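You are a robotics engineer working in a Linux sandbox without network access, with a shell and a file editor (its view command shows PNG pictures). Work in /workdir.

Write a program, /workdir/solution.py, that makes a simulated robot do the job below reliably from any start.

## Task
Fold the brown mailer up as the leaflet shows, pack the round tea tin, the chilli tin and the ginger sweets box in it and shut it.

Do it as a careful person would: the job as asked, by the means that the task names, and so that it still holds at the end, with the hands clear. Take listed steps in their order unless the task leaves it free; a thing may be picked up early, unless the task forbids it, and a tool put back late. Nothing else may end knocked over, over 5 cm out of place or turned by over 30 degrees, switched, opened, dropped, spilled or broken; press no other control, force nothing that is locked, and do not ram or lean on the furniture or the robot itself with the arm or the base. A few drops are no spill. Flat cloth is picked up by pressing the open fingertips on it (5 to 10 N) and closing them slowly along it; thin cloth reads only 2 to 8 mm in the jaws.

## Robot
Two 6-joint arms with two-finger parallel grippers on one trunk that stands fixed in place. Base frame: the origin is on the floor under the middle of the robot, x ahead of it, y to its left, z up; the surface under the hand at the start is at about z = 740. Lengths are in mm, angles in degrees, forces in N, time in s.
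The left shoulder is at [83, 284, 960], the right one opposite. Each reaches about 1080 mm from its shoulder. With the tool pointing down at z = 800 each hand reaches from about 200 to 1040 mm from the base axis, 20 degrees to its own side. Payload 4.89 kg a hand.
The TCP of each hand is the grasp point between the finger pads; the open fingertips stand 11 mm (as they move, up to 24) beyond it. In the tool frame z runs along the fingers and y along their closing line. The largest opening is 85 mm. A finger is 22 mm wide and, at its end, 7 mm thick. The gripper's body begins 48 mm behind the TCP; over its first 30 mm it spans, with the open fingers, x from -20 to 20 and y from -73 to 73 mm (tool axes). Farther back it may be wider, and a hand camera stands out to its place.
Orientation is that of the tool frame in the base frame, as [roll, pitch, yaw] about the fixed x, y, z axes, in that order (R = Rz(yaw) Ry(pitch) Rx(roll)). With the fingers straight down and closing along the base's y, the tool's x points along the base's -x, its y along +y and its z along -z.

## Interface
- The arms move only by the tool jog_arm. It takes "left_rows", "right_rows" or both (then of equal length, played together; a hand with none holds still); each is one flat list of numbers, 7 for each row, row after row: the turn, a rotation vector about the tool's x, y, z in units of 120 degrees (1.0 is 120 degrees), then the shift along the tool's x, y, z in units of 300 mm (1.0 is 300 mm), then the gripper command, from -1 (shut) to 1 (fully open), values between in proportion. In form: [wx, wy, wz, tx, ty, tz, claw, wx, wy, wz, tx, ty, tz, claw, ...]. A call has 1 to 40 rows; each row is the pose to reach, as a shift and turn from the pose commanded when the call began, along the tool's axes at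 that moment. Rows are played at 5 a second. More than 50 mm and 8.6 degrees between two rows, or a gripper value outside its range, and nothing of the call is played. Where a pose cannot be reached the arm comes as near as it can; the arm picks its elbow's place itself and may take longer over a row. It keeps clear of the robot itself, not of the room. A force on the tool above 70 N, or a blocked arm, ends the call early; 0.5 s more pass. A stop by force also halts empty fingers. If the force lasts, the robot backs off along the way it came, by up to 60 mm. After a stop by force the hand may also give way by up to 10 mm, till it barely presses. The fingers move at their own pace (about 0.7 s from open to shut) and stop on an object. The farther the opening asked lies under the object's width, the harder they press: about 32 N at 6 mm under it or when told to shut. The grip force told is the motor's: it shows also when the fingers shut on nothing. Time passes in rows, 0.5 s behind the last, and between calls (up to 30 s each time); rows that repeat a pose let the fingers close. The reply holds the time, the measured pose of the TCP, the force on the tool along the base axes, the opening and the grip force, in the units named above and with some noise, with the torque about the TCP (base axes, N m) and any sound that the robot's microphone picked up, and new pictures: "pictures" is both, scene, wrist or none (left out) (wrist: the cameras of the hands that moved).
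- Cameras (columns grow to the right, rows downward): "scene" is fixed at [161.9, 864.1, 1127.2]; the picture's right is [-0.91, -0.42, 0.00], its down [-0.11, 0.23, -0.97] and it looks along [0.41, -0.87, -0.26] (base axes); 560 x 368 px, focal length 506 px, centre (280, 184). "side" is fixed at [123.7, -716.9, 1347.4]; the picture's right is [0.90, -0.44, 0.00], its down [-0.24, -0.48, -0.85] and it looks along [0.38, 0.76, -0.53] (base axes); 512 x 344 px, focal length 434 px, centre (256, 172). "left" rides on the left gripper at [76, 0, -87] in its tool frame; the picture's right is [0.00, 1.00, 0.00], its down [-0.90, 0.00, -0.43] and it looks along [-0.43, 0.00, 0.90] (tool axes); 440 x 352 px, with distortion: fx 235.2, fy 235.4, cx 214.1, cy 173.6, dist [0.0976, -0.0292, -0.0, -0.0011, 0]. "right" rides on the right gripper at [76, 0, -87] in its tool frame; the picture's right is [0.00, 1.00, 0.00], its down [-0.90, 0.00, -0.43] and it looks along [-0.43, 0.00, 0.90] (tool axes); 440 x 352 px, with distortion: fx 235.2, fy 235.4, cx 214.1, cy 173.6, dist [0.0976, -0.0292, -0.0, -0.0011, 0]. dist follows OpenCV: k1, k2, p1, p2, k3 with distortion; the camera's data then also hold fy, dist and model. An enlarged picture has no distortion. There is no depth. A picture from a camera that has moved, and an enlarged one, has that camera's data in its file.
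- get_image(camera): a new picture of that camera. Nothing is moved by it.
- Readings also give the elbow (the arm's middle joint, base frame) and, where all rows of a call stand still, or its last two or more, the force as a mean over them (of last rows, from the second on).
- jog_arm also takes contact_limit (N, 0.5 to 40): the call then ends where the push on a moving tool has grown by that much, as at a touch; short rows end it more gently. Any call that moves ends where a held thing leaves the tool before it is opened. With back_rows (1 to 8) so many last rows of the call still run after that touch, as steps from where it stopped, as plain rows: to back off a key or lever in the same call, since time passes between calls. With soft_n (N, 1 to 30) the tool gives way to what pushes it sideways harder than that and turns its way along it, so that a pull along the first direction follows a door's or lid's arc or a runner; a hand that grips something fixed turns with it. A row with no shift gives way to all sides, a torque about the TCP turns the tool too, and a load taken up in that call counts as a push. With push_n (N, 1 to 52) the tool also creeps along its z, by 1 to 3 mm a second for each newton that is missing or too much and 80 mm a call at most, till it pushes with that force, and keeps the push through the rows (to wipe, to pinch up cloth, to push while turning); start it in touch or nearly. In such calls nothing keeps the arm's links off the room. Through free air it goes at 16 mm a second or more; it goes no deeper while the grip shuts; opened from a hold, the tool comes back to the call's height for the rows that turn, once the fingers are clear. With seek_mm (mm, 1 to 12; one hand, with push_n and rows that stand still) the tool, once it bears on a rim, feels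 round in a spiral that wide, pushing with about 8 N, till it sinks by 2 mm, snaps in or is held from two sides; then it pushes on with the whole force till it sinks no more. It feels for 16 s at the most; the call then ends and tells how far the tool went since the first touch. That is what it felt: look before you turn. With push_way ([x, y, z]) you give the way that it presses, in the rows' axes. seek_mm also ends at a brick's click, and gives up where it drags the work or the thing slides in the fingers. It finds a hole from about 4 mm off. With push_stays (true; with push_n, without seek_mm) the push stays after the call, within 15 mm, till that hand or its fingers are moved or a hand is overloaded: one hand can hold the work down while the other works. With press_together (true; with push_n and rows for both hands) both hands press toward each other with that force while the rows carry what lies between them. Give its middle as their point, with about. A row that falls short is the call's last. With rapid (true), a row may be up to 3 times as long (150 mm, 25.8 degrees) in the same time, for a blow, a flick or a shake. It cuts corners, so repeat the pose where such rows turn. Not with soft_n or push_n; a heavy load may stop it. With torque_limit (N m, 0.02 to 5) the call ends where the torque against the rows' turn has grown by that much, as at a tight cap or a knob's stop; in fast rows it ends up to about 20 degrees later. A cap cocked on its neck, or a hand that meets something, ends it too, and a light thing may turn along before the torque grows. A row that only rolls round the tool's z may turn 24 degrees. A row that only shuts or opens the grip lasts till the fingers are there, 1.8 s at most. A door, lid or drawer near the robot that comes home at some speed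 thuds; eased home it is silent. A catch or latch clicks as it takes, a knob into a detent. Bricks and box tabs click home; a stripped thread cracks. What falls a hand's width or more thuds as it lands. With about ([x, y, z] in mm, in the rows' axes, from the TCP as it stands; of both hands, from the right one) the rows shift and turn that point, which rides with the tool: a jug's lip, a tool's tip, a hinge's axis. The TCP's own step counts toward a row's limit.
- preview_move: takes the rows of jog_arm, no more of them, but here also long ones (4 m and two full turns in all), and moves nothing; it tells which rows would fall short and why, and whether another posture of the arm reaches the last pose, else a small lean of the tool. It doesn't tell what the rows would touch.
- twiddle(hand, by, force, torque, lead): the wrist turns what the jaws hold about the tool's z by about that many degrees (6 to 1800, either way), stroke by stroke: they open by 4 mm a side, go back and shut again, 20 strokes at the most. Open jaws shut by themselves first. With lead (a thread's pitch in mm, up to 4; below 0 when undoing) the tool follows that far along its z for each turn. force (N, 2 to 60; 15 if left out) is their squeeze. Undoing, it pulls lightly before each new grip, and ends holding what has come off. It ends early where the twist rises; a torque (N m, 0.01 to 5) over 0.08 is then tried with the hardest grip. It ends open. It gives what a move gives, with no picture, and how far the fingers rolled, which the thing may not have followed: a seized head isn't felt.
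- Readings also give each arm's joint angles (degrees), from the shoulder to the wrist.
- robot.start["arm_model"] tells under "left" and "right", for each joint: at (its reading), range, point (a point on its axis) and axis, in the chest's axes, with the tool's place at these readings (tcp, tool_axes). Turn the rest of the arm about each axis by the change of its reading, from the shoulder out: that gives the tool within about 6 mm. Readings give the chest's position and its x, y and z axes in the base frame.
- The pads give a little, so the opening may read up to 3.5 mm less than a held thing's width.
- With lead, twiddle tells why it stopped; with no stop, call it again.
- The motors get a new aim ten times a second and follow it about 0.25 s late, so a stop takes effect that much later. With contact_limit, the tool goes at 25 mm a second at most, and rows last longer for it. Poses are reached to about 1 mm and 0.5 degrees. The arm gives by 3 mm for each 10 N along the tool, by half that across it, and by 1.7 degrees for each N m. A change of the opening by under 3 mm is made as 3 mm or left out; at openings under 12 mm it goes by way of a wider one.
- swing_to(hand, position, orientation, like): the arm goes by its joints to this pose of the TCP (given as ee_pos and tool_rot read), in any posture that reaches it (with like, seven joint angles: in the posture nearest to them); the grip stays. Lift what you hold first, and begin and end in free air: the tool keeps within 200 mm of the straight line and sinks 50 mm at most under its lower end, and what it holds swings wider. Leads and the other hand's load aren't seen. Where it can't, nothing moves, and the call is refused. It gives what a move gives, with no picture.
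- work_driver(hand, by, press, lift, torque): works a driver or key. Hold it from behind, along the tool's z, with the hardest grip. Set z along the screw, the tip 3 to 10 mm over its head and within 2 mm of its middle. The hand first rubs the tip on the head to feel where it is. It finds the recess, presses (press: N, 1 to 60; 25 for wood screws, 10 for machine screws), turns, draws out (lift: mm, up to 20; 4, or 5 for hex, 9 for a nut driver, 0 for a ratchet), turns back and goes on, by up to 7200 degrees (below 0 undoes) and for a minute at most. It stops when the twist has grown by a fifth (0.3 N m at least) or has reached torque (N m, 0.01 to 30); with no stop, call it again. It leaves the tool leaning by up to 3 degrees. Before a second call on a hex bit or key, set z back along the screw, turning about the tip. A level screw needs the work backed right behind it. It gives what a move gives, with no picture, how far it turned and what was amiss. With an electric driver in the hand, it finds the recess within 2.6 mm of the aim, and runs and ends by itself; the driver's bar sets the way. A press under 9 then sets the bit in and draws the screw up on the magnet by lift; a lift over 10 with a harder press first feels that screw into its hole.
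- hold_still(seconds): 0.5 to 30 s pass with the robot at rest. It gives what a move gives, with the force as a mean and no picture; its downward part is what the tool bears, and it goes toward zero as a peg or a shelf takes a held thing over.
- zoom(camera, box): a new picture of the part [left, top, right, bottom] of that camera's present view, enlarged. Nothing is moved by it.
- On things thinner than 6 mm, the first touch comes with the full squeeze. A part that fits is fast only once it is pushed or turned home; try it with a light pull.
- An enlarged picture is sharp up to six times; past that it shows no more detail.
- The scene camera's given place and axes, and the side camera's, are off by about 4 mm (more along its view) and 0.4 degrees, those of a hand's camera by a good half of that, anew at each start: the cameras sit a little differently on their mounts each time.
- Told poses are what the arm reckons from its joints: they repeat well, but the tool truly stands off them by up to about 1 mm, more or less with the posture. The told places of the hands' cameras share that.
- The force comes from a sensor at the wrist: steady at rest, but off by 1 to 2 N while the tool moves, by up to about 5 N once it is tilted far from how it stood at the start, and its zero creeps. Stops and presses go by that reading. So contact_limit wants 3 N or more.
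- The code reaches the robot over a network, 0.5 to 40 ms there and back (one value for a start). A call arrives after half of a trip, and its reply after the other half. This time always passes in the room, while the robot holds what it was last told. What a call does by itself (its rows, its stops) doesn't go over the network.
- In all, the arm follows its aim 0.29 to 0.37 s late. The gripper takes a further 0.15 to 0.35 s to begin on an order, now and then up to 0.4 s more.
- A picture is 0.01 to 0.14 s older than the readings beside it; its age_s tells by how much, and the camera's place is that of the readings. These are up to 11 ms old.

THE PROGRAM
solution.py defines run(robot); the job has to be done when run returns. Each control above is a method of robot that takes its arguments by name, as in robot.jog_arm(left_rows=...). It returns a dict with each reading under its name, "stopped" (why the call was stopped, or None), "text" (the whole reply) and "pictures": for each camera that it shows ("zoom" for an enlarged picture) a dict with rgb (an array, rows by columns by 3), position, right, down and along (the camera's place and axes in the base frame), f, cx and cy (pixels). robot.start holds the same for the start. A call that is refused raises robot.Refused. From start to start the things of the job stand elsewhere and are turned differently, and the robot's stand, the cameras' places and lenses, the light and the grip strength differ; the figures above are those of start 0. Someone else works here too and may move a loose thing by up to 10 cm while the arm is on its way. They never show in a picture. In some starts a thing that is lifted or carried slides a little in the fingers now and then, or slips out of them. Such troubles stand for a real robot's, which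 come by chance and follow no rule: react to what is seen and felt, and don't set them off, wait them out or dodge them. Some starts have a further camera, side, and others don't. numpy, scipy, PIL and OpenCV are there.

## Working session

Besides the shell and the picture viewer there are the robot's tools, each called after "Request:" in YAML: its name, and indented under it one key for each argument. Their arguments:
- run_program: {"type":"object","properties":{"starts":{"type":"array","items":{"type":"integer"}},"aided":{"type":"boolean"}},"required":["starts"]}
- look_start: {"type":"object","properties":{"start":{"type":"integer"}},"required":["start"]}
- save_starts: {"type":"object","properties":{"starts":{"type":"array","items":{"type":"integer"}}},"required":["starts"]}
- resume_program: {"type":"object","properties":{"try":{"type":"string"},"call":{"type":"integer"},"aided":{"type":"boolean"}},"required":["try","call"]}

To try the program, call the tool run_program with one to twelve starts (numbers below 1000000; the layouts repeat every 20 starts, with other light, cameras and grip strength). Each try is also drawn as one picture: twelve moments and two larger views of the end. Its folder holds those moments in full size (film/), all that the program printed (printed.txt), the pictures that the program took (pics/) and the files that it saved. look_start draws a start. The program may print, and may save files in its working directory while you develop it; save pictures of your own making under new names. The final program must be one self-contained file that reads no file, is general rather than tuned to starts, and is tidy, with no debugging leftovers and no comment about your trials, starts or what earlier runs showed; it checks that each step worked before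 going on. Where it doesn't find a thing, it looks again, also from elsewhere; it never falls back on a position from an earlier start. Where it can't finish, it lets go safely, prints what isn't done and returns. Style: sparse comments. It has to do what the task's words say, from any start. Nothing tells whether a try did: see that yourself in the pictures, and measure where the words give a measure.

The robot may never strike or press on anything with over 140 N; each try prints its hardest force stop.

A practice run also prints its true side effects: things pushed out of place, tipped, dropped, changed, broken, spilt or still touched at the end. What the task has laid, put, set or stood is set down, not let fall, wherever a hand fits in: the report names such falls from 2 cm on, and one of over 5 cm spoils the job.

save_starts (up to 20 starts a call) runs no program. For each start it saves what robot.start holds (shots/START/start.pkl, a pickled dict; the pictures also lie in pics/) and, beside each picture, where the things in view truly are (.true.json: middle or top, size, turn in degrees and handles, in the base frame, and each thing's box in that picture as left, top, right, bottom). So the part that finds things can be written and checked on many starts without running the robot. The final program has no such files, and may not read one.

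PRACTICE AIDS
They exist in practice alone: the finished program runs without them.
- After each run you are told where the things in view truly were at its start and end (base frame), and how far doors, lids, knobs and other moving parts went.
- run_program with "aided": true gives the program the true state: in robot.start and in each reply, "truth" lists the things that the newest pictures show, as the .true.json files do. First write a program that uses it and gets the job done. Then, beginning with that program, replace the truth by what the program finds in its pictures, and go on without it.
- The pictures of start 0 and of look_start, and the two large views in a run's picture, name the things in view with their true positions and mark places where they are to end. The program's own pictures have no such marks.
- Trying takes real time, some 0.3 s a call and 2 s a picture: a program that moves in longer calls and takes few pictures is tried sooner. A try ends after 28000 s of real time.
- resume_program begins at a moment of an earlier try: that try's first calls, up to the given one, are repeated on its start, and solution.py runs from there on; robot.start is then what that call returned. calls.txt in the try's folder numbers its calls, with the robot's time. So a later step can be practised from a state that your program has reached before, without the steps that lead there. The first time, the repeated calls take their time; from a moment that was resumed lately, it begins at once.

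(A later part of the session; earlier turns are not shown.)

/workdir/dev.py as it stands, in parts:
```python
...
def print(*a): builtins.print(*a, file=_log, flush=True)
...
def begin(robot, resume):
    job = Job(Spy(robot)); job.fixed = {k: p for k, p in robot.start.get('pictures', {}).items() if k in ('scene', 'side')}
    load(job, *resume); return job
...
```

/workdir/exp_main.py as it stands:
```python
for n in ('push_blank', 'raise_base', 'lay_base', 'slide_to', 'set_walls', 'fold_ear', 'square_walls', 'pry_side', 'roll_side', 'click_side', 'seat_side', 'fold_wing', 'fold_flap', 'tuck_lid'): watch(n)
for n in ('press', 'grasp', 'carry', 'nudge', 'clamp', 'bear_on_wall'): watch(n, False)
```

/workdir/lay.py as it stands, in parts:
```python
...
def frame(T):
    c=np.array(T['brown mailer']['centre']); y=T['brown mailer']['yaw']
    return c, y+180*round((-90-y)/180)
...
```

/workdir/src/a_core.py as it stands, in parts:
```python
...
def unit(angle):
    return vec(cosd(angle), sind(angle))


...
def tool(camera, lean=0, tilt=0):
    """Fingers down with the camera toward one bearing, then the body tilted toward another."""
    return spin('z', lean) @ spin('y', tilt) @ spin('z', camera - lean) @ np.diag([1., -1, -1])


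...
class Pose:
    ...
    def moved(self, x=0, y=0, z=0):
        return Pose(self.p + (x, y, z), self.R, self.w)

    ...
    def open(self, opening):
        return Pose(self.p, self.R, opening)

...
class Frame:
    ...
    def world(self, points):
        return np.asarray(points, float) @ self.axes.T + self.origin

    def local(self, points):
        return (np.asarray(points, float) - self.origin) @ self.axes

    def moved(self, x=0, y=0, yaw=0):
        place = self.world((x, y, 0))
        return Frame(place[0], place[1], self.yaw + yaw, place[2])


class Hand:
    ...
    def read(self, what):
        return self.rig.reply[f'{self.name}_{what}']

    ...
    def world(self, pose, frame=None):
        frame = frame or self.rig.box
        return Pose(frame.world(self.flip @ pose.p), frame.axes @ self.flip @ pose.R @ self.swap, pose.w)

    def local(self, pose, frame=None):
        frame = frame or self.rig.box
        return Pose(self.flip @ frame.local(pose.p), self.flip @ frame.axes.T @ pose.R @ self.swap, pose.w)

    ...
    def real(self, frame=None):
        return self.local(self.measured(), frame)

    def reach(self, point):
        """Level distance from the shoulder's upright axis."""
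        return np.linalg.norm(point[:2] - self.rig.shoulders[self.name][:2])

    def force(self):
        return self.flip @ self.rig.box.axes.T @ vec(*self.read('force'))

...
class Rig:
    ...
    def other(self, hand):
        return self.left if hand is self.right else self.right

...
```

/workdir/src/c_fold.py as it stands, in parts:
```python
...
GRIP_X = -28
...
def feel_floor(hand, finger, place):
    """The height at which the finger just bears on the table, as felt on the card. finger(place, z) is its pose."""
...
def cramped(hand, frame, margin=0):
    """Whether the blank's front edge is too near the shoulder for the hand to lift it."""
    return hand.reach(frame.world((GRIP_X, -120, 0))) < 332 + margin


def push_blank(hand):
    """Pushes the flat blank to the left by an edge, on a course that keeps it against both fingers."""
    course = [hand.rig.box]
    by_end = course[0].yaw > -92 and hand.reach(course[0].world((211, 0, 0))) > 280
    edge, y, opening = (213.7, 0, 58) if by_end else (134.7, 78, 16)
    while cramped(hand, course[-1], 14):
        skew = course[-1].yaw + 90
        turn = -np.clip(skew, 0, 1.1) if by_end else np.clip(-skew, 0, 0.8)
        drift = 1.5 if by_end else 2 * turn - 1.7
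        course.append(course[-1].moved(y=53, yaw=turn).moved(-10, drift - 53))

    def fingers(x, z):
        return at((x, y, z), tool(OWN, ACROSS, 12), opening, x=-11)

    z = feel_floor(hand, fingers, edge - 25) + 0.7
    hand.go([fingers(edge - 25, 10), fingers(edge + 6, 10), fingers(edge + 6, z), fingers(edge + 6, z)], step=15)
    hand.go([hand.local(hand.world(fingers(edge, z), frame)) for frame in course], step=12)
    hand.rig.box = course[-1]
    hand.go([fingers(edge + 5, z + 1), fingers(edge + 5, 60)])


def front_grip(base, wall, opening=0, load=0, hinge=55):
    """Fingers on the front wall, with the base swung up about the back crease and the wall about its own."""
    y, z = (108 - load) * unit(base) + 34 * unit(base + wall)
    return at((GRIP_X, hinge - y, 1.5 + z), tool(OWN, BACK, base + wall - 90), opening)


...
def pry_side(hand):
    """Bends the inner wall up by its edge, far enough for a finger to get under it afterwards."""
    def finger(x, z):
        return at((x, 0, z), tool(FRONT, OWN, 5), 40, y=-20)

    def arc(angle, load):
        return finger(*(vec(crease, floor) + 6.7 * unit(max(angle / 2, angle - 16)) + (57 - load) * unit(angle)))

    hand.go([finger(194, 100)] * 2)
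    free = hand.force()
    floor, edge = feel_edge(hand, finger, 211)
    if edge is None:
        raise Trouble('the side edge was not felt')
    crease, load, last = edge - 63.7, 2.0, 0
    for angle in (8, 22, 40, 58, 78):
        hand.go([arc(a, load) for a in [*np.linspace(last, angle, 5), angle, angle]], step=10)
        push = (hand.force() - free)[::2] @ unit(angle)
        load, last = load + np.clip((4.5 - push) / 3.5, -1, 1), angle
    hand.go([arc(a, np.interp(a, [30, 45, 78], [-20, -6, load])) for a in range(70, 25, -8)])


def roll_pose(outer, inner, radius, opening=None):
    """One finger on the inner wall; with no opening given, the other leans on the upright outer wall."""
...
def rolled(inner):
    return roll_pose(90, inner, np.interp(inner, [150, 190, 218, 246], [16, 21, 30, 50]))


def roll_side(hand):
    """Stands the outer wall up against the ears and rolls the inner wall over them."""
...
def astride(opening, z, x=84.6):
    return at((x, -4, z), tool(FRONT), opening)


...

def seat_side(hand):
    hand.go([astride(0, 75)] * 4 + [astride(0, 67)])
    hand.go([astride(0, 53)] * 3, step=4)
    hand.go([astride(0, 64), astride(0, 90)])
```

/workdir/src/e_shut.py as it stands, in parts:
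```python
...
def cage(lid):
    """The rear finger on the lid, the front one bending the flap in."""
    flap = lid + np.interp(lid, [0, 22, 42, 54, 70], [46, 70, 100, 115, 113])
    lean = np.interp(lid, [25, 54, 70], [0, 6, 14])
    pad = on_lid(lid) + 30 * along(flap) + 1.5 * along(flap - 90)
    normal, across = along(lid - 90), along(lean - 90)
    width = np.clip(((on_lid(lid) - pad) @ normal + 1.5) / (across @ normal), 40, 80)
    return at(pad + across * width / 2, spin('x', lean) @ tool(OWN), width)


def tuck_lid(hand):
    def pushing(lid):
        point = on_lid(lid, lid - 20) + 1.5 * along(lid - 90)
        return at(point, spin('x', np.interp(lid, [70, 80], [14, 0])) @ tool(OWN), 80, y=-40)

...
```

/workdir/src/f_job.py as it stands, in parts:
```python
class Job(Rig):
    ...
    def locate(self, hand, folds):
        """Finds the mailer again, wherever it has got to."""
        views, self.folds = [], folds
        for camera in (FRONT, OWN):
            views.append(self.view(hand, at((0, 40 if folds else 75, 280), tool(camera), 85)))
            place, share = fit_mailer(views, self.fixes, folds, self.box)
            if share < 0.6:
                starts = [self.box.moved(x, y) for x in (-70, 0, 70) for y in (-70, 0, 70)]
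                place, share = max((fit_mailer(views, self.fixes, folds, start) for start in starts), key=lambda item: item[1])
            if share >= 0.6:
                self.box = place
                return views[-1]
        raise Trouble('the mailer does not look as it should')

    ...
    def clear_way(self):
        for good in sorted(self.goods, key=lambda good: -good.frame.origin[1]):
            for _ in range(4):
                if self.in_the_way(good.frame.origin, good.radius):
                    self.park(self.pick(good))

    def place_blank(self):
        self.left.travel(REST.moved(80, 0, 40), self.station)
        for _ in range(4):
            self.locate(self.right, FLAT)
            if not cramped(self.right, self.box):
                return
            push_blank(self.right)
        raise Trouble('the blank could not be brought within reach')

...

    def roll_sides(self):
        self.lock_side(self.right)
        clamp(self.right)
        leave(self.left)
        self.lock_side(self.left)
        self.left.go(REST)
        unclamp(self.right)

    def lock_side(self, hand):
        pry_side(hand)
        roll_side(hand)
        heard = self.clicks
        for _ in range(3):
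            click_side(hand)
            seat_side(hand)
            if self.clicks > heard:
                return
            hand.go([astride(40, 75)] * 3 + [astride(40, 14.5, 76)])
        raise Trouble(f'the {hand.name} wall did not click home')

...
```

View /workdir/v/m.png

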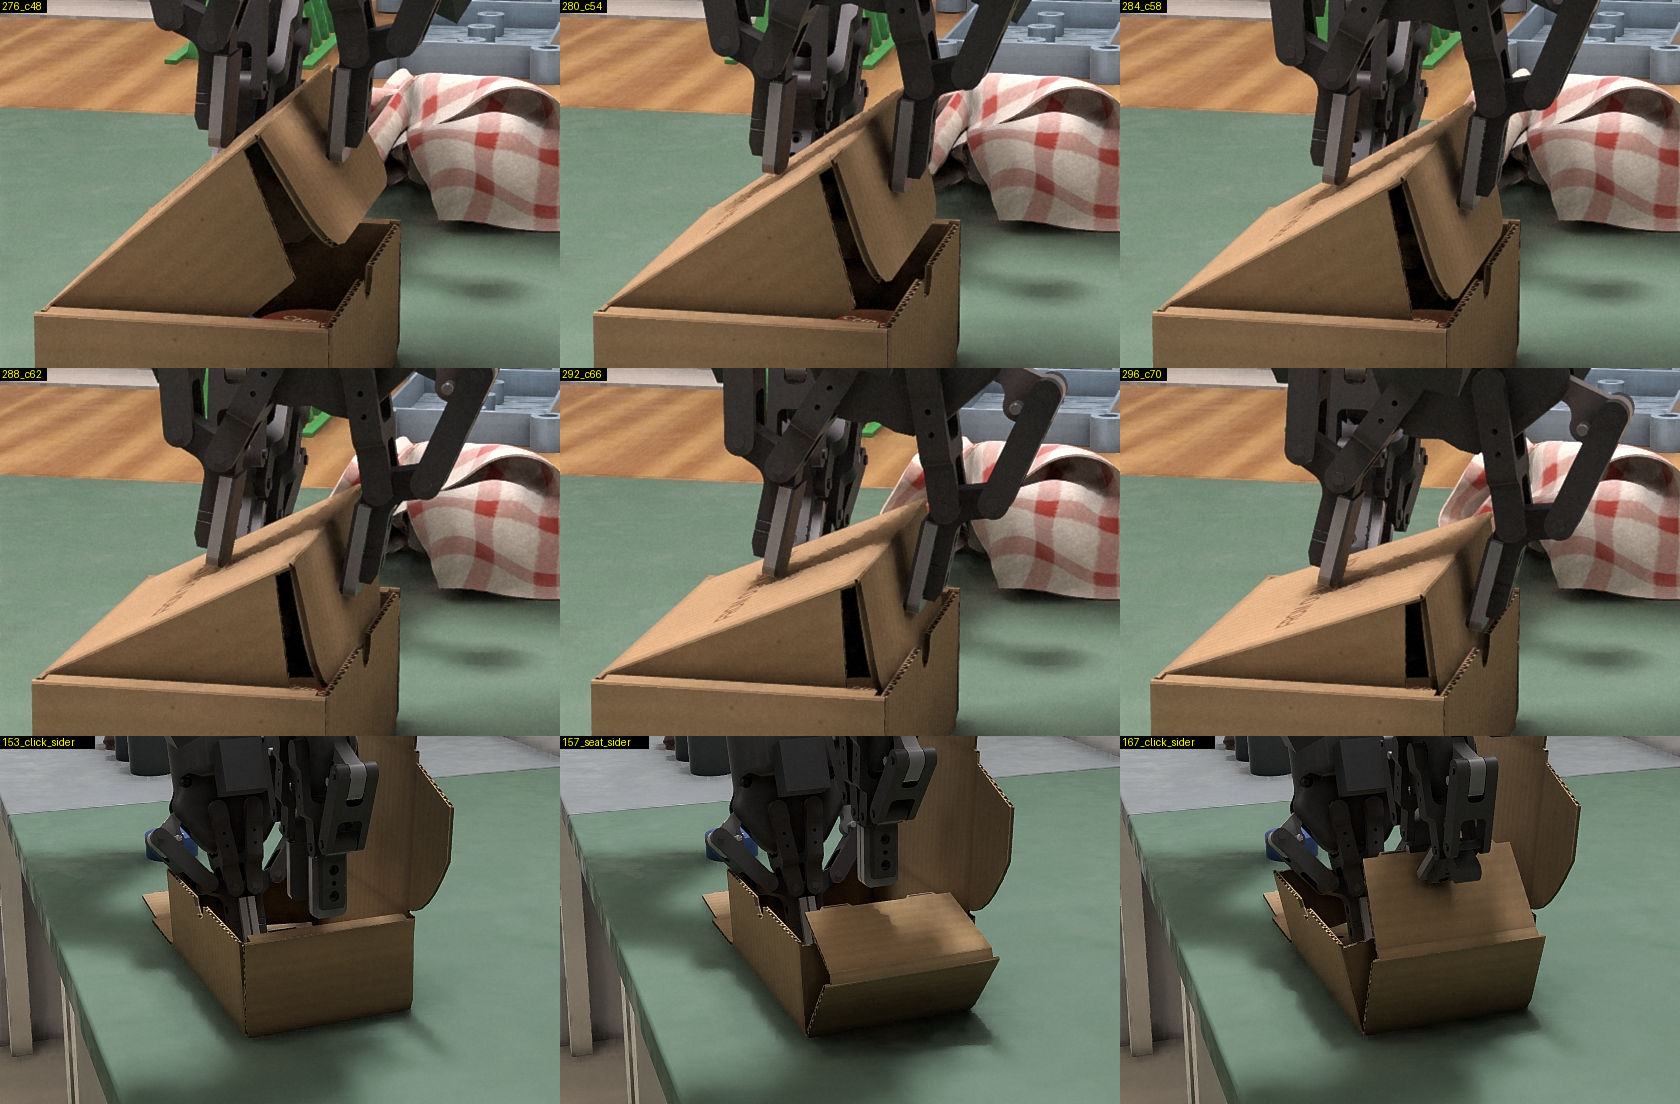

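```bash
cd /workdir; for r in 100 101 103 108 111; do echo "== $r"; ./L 066_start$r | sed -n '/-- fold_ears/,/-- pack/p' | grep -E "box\[|heard|roll_side. \||roll_side . |click_side . |feel \[-1|click_side[rl]>" | cut -c1-110 | head -16; done
```

```text
== 100
   <110 fold_earr> box[-0.8 1.5 0.2 0.0], Rback ear 89
   feel [-1.0 0.0 0.0] 8.5
[141] roll_side r | r [73.9 -4.0 17.0] F[-1.0 0.3 1.7] w31
  [145] ['heard: click, click']
[146] click_side r | r [85.2 -3.8 75.2] F[-0.4 0.1 -0.8] w30
   <147 click_sider> Rinner 98, Rtop 81
   feel [-1.0 0.0 0.0] 7.9
[175] roll_side l | l [75.4 -3.8 16.4] F[2.6 2.1 3.7] w29
  [179] ['heard: click, click']
[180] click_side l | l [85.0 -4.4 74.8] F[0.5 0.4 -0.4] w30
   <181 click_sidel> Lfront ear 90, Linner 98, Ltop 81
== 101
   <109 fold_earr> box[0.3 2.0 0.1 0.0], Rback ear 89
   feel [-1.0 0.0 0.0] 7.7
[140] roll_side r | r [75.2 -2.9 18.4] F[3.4 -0.3 2.7] w30
  [144] ['heard: click, click']
[145] click_side r | r [85.0 -4.2 76.1] F[-1.0 -0.6 -1.4] w30
   <146 click_sider> Rfront ear 90, Rinner 97, Rtop 82
   feel [-1.0 0.0 0.0] 7.9
[175] roll_side l | l [74.8 -4.4 16.1] F[0.7 -0.3 -0.5] w30
  [178] ['heard: click, click']
[180] click_side l | l [84.7 -3.7 75.0] F[0.0 0.0 -1.2] w30
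   <181 click_sidel> Linner 97, Ltop 82
== 103
   <97 fold_earr> box[0.4 1.7 0.1 0.0], Rback ear 88
   feel [-1.0 0.0 0.0] 6.6
[125] roll_side r | r [75.8 -2.4 17.5] F[4.2 -0.4 5.0] w29
  [131] ['heard: click, click']
[132] click_side r | r [83.8 -4.5 74.0] F[-0.5 -0.3 -0.9] w30
   <133 click_sider> box[-3.6 1.9 0.1 0.0], Rfront ear 90, Rinner 99, Rtop 80
   feel [-1.0 0.0 0.0] 8.0
   <159 pry_sidel> box[-1.6 2.8 0.1 0.0], Linner 22, Ltop 6
[161] roll_side l | l [75.1 -4.1 16.7] F[2.2 0.4 3.8] w29
  [165] ['heard: click, click']
[166] click_side l | l [84.3 -3.9 74.4] F[-0.1 -0.2 0.2] w30
   <167 click_sidel> Linner 98, Ltop 81
== 108
   <120 fold_earr> box[-0.4 1.4 -0.1 0.0], Rback ear 89
   feel [-1.0 0.0 0.0] 7.7
[152] roll_side r | r [74.9 -3.5 16.9] F[3.6 0.7 3.1] w30
  [156] ['heard: click, click']
[157] click_side r | r [84.6 -4.2 75.3] F[0.1 -0.5 -0.5] w30
   <158 click_sider> Rinner 97, Rtop 82
   feel [-1.0 0.0 0.0] 8.4
[186] roll_side l | l [74.9 -3.7 16.9] F[1.3 -1.2 4.1] w30
  [190] ['heard: click, click']
[191] click_side l | l [85.0 -4.4 74.5] F[-0.4 -1.0 0.0] w30
   <192 click_sidel> Linner 98, Ltop 82
== 111
   <117 fold_earr> box[1.9 2.0 -0.0 0.0], Rback ear 89
   feel [-1.0 0.0 0.0] 5.9
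[147] roll_side r | r [75.5 -3.5 17.5] F[5.1 1.3 4.4] w31
[152] click_side r | r [84.4 -4.4 75.3] F[-0.2 0.9 -0.8] w30
   <153 click_sider> Rfront ear 89, Rinner 57, Router 70, Rtop 58
[166] click_side r | r [84.4 -4.8 74.8] F[1.5 -1.7 1.8] w40
   <167 click_sider> box[-2.1 3.2 -1.0 0.0], back 83, front 78, Rfront ear 93, Rinner -10, Router 67, Rtop 69
[178] click_side r | r [84.8 -4.3 74.5] F[-0.2 0.4 -0.8] w30
   <179 click_sider> back 80, front 83, Rinner 33, Router 19, Rtop 76
```

```bash
cd /workdir; cat >> dev.py <<'EOF'
def tab(job, hand, tag=''):
    s = hand.name; T = {}
    need = ['brown mailer %s %s' % (s, n) for n in ('outer wall', 'wall top', 'inner wall')]
    for cam in ('scene', 'side', hand.name, job.other(hand).name):
        if cam == 'side' and 'side' not in job.fixed or all(n in T for n in need): continue
        job.robot.get_image(camera=cam); T.update(job.robot.last)
    T = dict(job.robot.truth, **T); o, t, i = [T[n]['now'] for n in need]
    p = vec(88, 1.5) + 59.3 * unit(o) + 6.7 * unit(o + t) + 59.7 * unit(o + t + i)
    b = T['brown mailer']
    print('%-14s o %.1f t %.1f i %.1f tab %s' % (tag, o, t, i, p), 'tip', hand.real().tip(), 'F', hand.force(), 'w %.1f' % hand.read('opening'), 'box', job.box.local(b['centre'])[:2] * (hand.side, 1), 'tilt', b['tilt'], 'clicks', job.clicks)
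EOF
cat > exp.py <<'EOF'
def main(robot):
    job = begin(robot, ('066_start111', 'roll_sides')); hand = job.right; job.robot.n = 148
    hand.aim = hand.world(rolled(246))
    tab(job, hand, 'rolled')
    for tag, path, step in (('18', [astride(18, 14.5, 80)] * 2, 30), ('10', [astride(10, 15, 83)] * 3, 30), ('0', [astride(0, 15.5)] * 4, 30), ('0 87', [astride(0, 15.5, 87)] * 2, 30), ('13 88', [astride(13, 15, 88)] * 4, 30), ('down', [astride(13, 9, 88)] * 2, 2),
                            ('13 90', [astride(13, 9, 90)] * 2, 2), ('up', [astride(13, 15, 90)] * 2, 2), ('down', [astride(13, 9, 90)] * 2, 2), ('16 90', [astride(16, 9, 90)] * 4, 2), ('16 88', [astride(16, 9, 88)] * 2, 2)):
        hand.go(path, step=step); tab(job, hand, tag)
EOF
```

```text
(no output)
```

Request:
resume_program:
  try: "066_start111"
  call: 148
  aided: true

```text
start 111: the program ran to its end; ended at 454 s after 23 calls; force stops 0; side effects: parcel is still touched; parcel front is still touched; picture: runs/068_start111/film.png
truly, at the start (base frame, mm): brown mailer middle [483.0, -194.0, 741.0], turned -64.0 degrees; round tea tin middle [479.0, 43.0, 751.0], turned -56.0 degrees; brown mailer inside top [487.0, -192.0, 743.0], turned -64.0 degrees; chilli tin middle [608.0, 106.0, 752.0], turned -32.0 degrees; ginger sweets box middle [723.0, 47.0, 750.0], turned 6.0 degrees; brown mailer right inner wall middle [562.0, -359.0, 741.0], turned to 0.0 degrees (shut 90.0, open 0.0); brown mailer right wall top middle [548.0, -330.0, 741.0], turned to 0.0 degrees (shut 90.0, open 0.0); brown mailer right back ear middle [604.0, -256.0, 741.0], turned to 0.0 degrees (shut 90.0, open 0.0); brown mailer right outer wall middle [534.0, -300.0, 741.0], turned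 to -0.0 degrees (shut 90.0, open 0.0); brown mailer right lid wing middle [675.0, -211.0, 741.0], turned to 0.0 degrees (shut 90.0, open 0.0); brown mailer left lid wing middle [590.0, -33.0, 741.0], turned to 0.0 degrees (shut 90.0, open 0.0); mailer leaflet middle [904.0, -240.0, 873.0], turned -97.0 degrees; brown mailer left back ear middle [510.0, -60.0, 741.0], turned to 0.0 degrees (shut 90.0, open 0.0); brown mailer right front ear middle [456.0, -327.0, 741.0], turned to -0.0 degrees (shut 90.0, open 0.0); brown mailer left inner wall middle [404.0, -29.0, 741.0], turned to 0.0 degrees (shut 90.0, open 0.0); brown mailer left wall top middle [418.0, -58.0, 741.0], turned to 0.0 degrees (shut 90.0, open 0.0)
truly, at the end (base frame, mm): brown mailer middle [486.0, -147.0, 741.0], turned -87.0 degrees; round tea tin middle [479.0, 181.0, 751.0], turned -56.0 degrees; brown mailer inside top [490.0, -147.0, 743.0], turned -87.0 degrees; chilli tin middle [698.0, 120.0, 752.0], turned 39.0 degrees; ginger sweets box middle [650.0, 200.0, 750.0], turned 0.0 degrees; brown mailer right outer wall middle [490.0, -235.0, 771.0], turned to 89.5 degrees (shut 90.0, open 0.0); brown mailer right inner wall middle [490.0, -228.0, 772.0], turned to 96.2 degrees (shut 90.0, open 0.0); brown mailer right front ear middle [458.0, -233.0, 770.0], turned to 89.5 degrees (shut 90.0, open 0.0); brown mailer right wall top middle [490.0, -232.0, 801.0], turned to 83.1 degrees (shut 90.0, open 0.0); brown mailer right back ear middle [521.0, -231.0, 771.0], turned to 89.5 degrees (shut 90.0, open 0.0); brown mailer left front ear middle [451.0, -65.0, 770.0], turned to 92.8 degrees (shut 90.0, open 0.0); brown mailer left back ear middle [514.0, -60.0, 770.0], turned to 88.3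 degrees (shut 90.0, open 0.0); brown mailer front wall middle [431.0, -149.0, 771.0], turned to 87.8 degrees (shut 90.0, open 0.0); brown mailer left outer wall middle [481.0, -29.0, 742.0], turned to 0.1 degrees (shut 90.0, open 0.0); brown mailer back wall middle [541.0, -144.0, 771.0], turned to 87.8 degrees (shut 90.0, open 0.0); brown mailer right lid wing middle [548.0, -243.0, 853.0], turned to 0.1 degrees (shut 90.0, open 0.0)
truly, parts that move: brown mailer right inner wall turns from 90 (shut) to 0 (open) degrees: 0 at the start, 0 to 107.4 on the way, 96.2 at the end; brown mailer right wall top turns from 90 (shut) to 0 (open) degrees: 0 at the start, 0 to 98.4 on the way, 83.1 at the end; brown mailer right back ear turns from 90 (shut) to 0 (open) degrees: 0 at the start, -8.2 to 149.2 on the way, 89.5 at the end; brown mailer right outer wall turns from 90 (shut) to 0 (open) degrees: -0 at the start, -0.1 to 90.4 on the way, 89.5 at the end; brown mailer right lid wing turns from 90 (shut) to 0 (open) degrees: 0 at the start, 0 to 0.1 on the way, 0.1 at the end; brown mailer left lid wing turns from 90 (shut) to 0 (open) degrees: 0 at the start, 0 to 0.8 on the way, 0.6 at the end; brown mailer left back ear turns from 90 (shut) to 0 (open) degrees: 0 at the start, -19.8 to 148.7 on the way, 88.3 at the end; brown mailer right front ear turns from 90 (shut) to 0 (open) degrees: -0 at the start, -22.6 to 156 on the way, 89.5 at the end
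```

```bash
cd /workdir; ./L
```

```text
/workdir/runs/068_start111
rolled         o 90.4 t 98.4 i 54.1 tab [53.8 6.6] tip [75.4 -3.4 17.5] F [5.1 1.3 3.7] w 30.7 box [0.9 3.1] tilt 0 clicks 0
18             o 89.0 t 95.2 i 66.3 tab [62.4 4.0] tip [79.6 -3.3 17.0] F [3.0 1.2 2.0] w 23.7 box [0.9 3.1] tilt 0 clicks 0
10             o 88.9 t 87.3 i 77.6 tab [65.8 3.9] tip [80.8 -3.2 17.1] F [-3.9 0.2 4.6] w 21.3 box [0.9 3.1] tilt 0 clicks 0
0              o 88.9 t 81.1 i 86.6 tab [68.7 3.9] tip [82.1 -3.2 17.4] F [-4.4 1.1 4.8] w 18.7 box [1.9 3.0] tilt 0 clicks 0
0 87           o 89.9 t 72.8 i 107.4 tab [81.8 3.1] tip [86.7 -3.3 17.6] F [2.0 -0.7 8.8] w 9.6 box [1.9 3.0] tilt 0 clicks 0
13 88          o 89.6 t 79.8 i 99.4 tab [80.6 2.3] tip [87.5 -3.9 14.6] F [0.0 0.5 0.0] w 13.5 box [1.9 3.0] tilt 0 clicks 0
  [160] ['heard: click, click']
down           o 89.6 t 80.6 i 98.6 tab [80.6 2.3] tip [87.7 -3.3 9.5] F [0.5 0.7 -0.1] w 13.5 box [1.9 3.0] tilt 0 clicks 2
13 90          o 89.6 t 81.8 i 98.6 tab [81.8 2.1] tip [89.2 -3.9 8.8] F [-2.7 0.5 0.3] w 14.0 box [1.9 3.0] tilt 0 clicks 2
up             o 89.6 t 82.2 i 98.2 tab [81.8 2.1] tip [89.2 -3.7 14.1] F [-4.0 0.9 -3.0] w 14.3 box [1.9 3.0] tilt 0 clicks 2
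down           o 89.6 t 83.1 i 97.3 tab [81.8 1.9] tip [89.3 -3.4 10.1] F [-2.7 1.2 1.3] w 14.0 box [1.9 3.0] tilt 0 clicks 2
16 90          o 89.6 t 83.1 i 96.5 tab [80.9 2.0] tip [89.8 -4.1 9.2] F [-0.4 0.9 0.4] w 17.2 box [1.9 3.0] tilt 0 clicks 2
16 88          o 89.5 t 83.1 i 96.2 tab [80.6 2.0] tip [88.1 -3.6 8.8] F [0.4 0.6 -0.2] w 17.2 box [1.9 3.0] tilt 0 clicks 2
```

```bash
cd /workdir; cat > exp.py <<'EOF'
def main(robot):
    job = begin(robot, ('066_start111', 'roll_sides')); hand = job.right; job.robot.n = 148
    hand.aim = hand.world(rolled(246))
    print(rolled(246).tip(), rolled(246).w)
    for tag, path, step in (('rise', [astride(w, z, 90 - max(w, 9) / 2) for w, z in ((27, 15), (24, 16), (21, 17), (18, 18), (15, 19), (12, 20), (6, 21), (0, 22), (0, 23))], 30),
                            ('hold', [astride(0, 21, 86)] * 2, 30), ('13 88', [astride(13, 20, 88)] * 4, 30), ('down', [astride(13, 12, 88)] * 2, 2), ('14 88.5', [astride(14, 9, 88.5)] * 2, 2)):
        hand.go(path, step=step); tab(job, hand, tag); print(hand.read('finger_force'))
EOF
```

```text
(no output)
```

Request:
resume_program:
  try: "066_start111"
  call: 148
  aided: true

```text
start 111: the program ran to its end; ended at 447 s after 10 calls; force stops 0; side effects: parcel is still touched; parcel right inner is still touched; picture: runs/069_start111/film.png
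truly, at the start (base frame, mm): brown mailer middle [483.0, -194.0, 741.0], turned -64.0 degrees; round tea tin middle [479.0, 43.0, 751.0], turned -56.0 degrees; brown mailer inside top [487.0, -192.0, 743.0], turned -64.0 degrees; chilli tin middle [608.0, 106.0, 752.0], turned -32.0 degrees; ginger sweets box middle [723.0, 47.0, 750.0], turned 6.0 degrees; brown mailer right inner wall middle [562.0, -359.0, 741.0], turned to 0.0 degrees (shut 90.0, open 0.0); brown mailer right wall top middle [548.0, -330.0, 741.0], turned to 0.0 degrees (shut 90.0, open 0.0); brown mailer right back ear middle [604.0, -256.0, 741.0], turned to 0.0 degrees (shut 90.0, open 0.0); brown mailer right outer wall middle [534.0, -300.0, 741.0], turned to -0.0 degrees (shut 90.0, open 0.0); brown mailer right lid wing middle [675.0, -211.0, 741.0], turned to 0.0 degrees (shut 90.0, open 0.0); brown mailer left lid wing middle [590.0, -33.0, 741.0], turned to 0.0 degrees (shut 90.0, open 0.0); mailer leaflet middle [904.0, -240.0, 873.0], turned -97.0 degrees; brown mailer left back ear middle [510.0, -60.0, 741.0], turned to 0.0 degrees (shut 90.0, open 0.0); brown mailer right front ear middle [456.0, -327.0, 741.0], turned to -0.0 degrees (shut 90.0, open 0.0); brown mailer left inner wall middle [404.0, -29.0, 741.0], turned to 0.0 degrees (shut 90.0, open 0.0); brown mailer left wall top middle [418.0, -58.0, 741.0], turned to 0.0 degrees (shut 90.0, open 0.0)
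truly, at the end (base frame, mm): brown mailer middle [486.0, -147.0, 741.0], turned -88.0 degrees; round tea tin middle [479.0, 181.0, 751.0], turned -56.0 degrees; brown mailer inside top [490.0, -146.0, 743.0], turned -88.0 degrees; chilli tin middle [698.0, 120.0, 752.0], turned 39.0 degrees; ginger sweets box middle [650.0, 200.0, 750.0], turned 0.0 degrees; brown mailer right outer wall middle [490.0, -235.0, 771.0], turned to 89.6 degrees (shut 90.0, open 0.0); brown mailer right inner wall middle [489.0, -228.0, 772.0], turned to 97.1 degrees (shut 90.0, open 0.0); brown mailer right front ear middle [458.0, -233.0, 771.0], turned to 89.5 degrees (shut 90.0, open 0.0); brown mailer right wall top middle [489.0, -232.0, 801.0], turned to 83.0 degrees (shut 90.0, open 0.0); brown mailer right back ear middle [521.0, -230.0, 771.0], turned to 89.5 degrees (shut 90.0, open 0.0); brown mailer left front ear middle [451.0, -64.0, 771.0], turned to 92.8 degrees (shut 90.0, open 0.0); brown mailer left back ear middle [514.0, -60.0, 771.0], turned to 88.3 degrees (shut 90.0, open 0.0); brown mailer front wall middle [431.0, -149.0, 771.0], turned to 87.7 degrees (shut 90.0, open 0.0); brown mailer left outer wall middle [481.0, -29.0, 742.0], turned to 0.3 degrees (shut 90.0, open 0.0); brown mailer back wall middle [541.0, -144.0, 771.0], turned to 87.6 degrees (shut 90.0, open 0.0); brown mailer right lid wing middle [548.0, -243.0, 853.0], turned to 0.1 degrees (shut 90.0, open 0.0)
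truly, parts that move: brown mailer right inner wall turns from 90 (shut) to 0 (open) degrees: 0 at the start, 0 to 109.3 on the way, 97.1 at the end; brown mailer right wall top turns from 90 (shut) to 0 (open) degrees: 0 at the start, 0 to 98.4 on the way, 83 at the end; brown mailer right back ear turns from 90 (shut) to 0 (open) degrees: 0 at the start, 0 to 90.7 on the way, 89.5 at the end; brown mailer right outer wall turns from 90 (shut) to 0 (open) degrees: -0 at the start, -0 to 90.4 on the way, 89.6 at the end; brown mailer right lid wing turns from 90 (shut) to 0 (open) degrees: 0 at the start, 0 to 0.1 on the way, 0.1 at the end; brown mailer left lid wing turns from 90 (shut) to 0 (open) degrees: 0 at the start, 0 to 0 on the way, 0 at the end; brown mailer left back ear turns from 90 (shut) to 0 (open) degrees: 0 at the start, 0 to 88.4 on the way, 88.3 at the end; brown mailer right front ear turns from 90 (shut) to 0 (open) degrees: -0 at the start, -0 to 92.7 on the way, 89.5 at the end
```

```bash
cd /workdir; ./L
```

```text
/workdir/runs/069_start111
[74.3 -4.0 16.0] 29.40306888128184
rise           o 89.9 t 70.8 i 109.3 tab [81.8 3.3] tip [86.4 -3.7 20.8] F [2.1 1.4 -5.6] w 9.6 box [1.9 3.0] tilt 0 clicks 0
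12.9
hold           o 90.1 t 71.2 i 108.9 tab [81.8 3.2] tip [86.4 -3.7 20.3] F [2.2 0.5 -2.3] w 9.6 box [1.9 3.0] tilt 0 clicks 0
12.3
13 88          o 89.7 t 75.4 i 103.6 tab [80.5 2.8] tip [87.4 -3.5 20.6] F [-1.8 0.6 -0.8] w 12.7 box [1.9 3.0] tilt 0 clicks 0
0.1
  [155] ['heard: click, click']
down           o 89.6 t 82.2 i 97.8 tab [81.4 2.1] tip [88.1 -4.0 12.2] F [-0.9 1.1 0.7] w 12.7 box [1.9 3.0] tilt 0 clicks 2
0.6
14 88.5        o 89.6 t 83.0 i 97.1 tab [81.5 2.0] tip [88.1 -3.3 8.8] F [-0.5 0.5 0.4] w 12.7 box [1.9 3.0] tilt 0 clicks 2
0.6
```

```bash
cd /workdir; python3 - <<'EOF'
p='src/c_fold.py'; s=open(p).read()
a=s.index("def push_blank"); b=s.index("def front_grip")
s=s[:a]+'''def near_trunk(frame, margin=0):
    return np.linalg.norm(frame.world((GRIP_X, -160, 0))[:2]) < 194 + margin


def push_edge(hand, course, edge, y, opening):
    """Pushes the flat blank through these frames with both fingertips, by an edge that faces their +X."""
    def fingers(x, z):
        return at((x, y, z), tool(OWN, ACROSS, 12), opening, x=-11)

    hand.rig.box = course[0]
    z = feel_floor(hand, fingers, edge - 25) + 0.7
    hand.go([fingers(edge - 25, 10), fingers(edge + 6, 10), fingers(edge + 6, z), fingers(edge + 6, z)], step=15)
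    hand.go([hand.local(hand.world(fingers(edge, z), frame)) for frame in course], step=12)
    hand.rig.box = course[-1]
    hand.go([fingers(edge + 5, z + 1), fingers(edge + 5, 60)])


def push_left(hand):
    """The course is bent so that the blank stays against both fingers."""
    course = [hand.rig.box]
    by_end = course[0].yaw > -92 and hand.reach(course[0].world((211, 0, 0))) > 280
    while cramped(hand, course[-1], 14):
        skew = course[-1].yaw + 90
        turn = -np.clip(skew, 0, 1.1) if by_end else np.clip(-skew, 0, 0.8)
        drift = 1.5 if by_end else 2 * turn - 1.7
        course.append(course[-1].moved(y=53, yaw=turn).moved(-10, drift - 53))
    push_edge(hand, course, *((213.7, 0, 58) if by_end else (134.7, 78, 16)))


def push_back(hand):
    course = [hand.rig.box]
    while near_trunk(course[-1], 10):
        course.append(course[-1].moved(y=5))
    push_edge(hand, [frame.moved(yaw=-90) for frame in course], 112.7, 0, 58)
    hand.rig.box = course[-1]


'''+s[b:]
s=s.replace('''    crease, load, last = edge - 63.7, 2.0, 0
''','''    hand.rig.box, load, last = hand.rig.box.moved(hand.side * (edge - 210.1)), 2.0, 0
''').replace("vec(crease, floor) + 6.7","vec(146.4, floor) + 6.7")
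a=s.index("def roll_side"); b=s.index("def seat_side")
s=s[:a]+'''def roll_side(hand, first):
    """Stands the outer wall up from its first angle against the ears and rolls the inner wall over them."""
    def rising(outer):
        return roll_pose(outer, outer + np.interp(outer, [40, 88], [54, 58]), np.interp(outer, [40, 88], [18, 16]), 36)

    start = rising(first).moved(62)
    hand.go([hand.now().moved(30, 0, 10), start.moved(z=30), start, start.moved(-30), start.moved(-50)]
            + [rising(a) for a in range(first, 89, 4)] + [rolled(150)])
    hand.go([rolled(a) for a in [*range(154, 247, 4), 246, 246]], turn=4)


def astride(opening, z, x=84.6):
    return at((x, -4, z), tool(FRONT), opening)


def click_side(hand):
    """A rising pinch lifts the tabs along the base; eased off, the fingers rub them down into their slots."""
    heard = hand.rig.clicks
    for x in (87, 88, 86):
        hand.go([astride(w, 15 + i, 89.5 - max(w, 9) / 2) for i, w in enumerate((27, 24, 21, 18, 15, 12, 6, 0, 0))] + [astride(0, 21)])
        hand.go([astride(13, 20, x)] * 4)
        hand.go([astride(13, 9, x)] * 2, step=2)
        if hand.rig.clicks > heard:
            break
        hand.go([astride(27, 12, 77)] * 3)
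    hand.go([astride(30, 11)] * 4 + [astride(30, 75)])


'''+s[b:]
open(p,'w').write(s)
p='src/f_job.py'; s=open(p).read()
s=s.replace('''            if not cramped(self.right, self.box):
                return
            push_blank(self.right)
''','''            if cramped(self.right, self.box):
                push_left(self.right)
            elif near_trunk(self.box):
                push_back(self.right)
            else:
                return
''').replace("for _ in range(4):\n            self.locate(self.right, FLAT)","for _ in range(5):\n            self.locate(self.right, FLAT)")
s=s.replace('''        roll_side(hand)
        heard = self.clicks
        for _ in range(3):
            click_side(hand)
            seat_side(hand)
            if self.clicks > heard:
                return
            hand.go([astride(40, 75)] * 3 + [astride(40, 14.5, 76)])
''','''        heard = self.clicks
        for first in (0, 44):
            roll_side(hand, first)
            click_side(hand)
            seat_side(hand)
            if self.clicks > heard:
                return
''')
s=s.replace("if share < 0.6:\n                starts","if share < least:\n                starts").replace("if share >= 0.6:\n                self.box","if share >= least:\n                self.box").replace("views, self.folds = [], folds","views, least, self.folds = [], 0.82 if folds == SHUT else 0.6, folds")
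open(p,'w').write(s)
p='src/e_shut.py'; s=open(p).read()
s=s.replace("[0, 22, 42, 54, 70], [46, 70, 100, 115, 113]","[0, 22, 42, 54, 62, 70], [46, 72, 106, 124, 124, 116]").replace("lean = np.interp(lid, [25, 54, 70], [0, 6, 14])","lean = np.interp(lid, [25, 54, 62, 70], [0, 6, 12, 17])").replace("[70, 80], [14, 0]","[70, 80], [17, 0]")
open(p,'w').write(s)
EOF
sed -i "s/'push_blank'/'push_edge'/" exp_main.py
python3 - <<'EOF'
import glob
exec(''.join(open(f).read() for f in sorted(glob.glob('/workdir/src/*.py'))))
np.set_printoptions(precision=1,suppress=True)
for a in range(40,71,4):
    c=cage(a); print(a, round(c.w,1), c.tip())
EOF
cat exp_main.py > exp.py; echo "def main(robot): play(robot)" >> exp.py
```

```text
40 40.0 [  0.  -11.5 118.6]
44 40.0 [  0.  -12.5 110.8]
48 40.3 [  0.  -12.7 103.7]
52 40.6 [  0.  -12.1  97.1]
56 41.1 [  0.  -12.6  91.5]
60 41.9 [  0.  -14.1  86.4]
64 43.8 [  0.  -15.8  81.3]
68 46.9 [  0.  -17.5  75.9]
```

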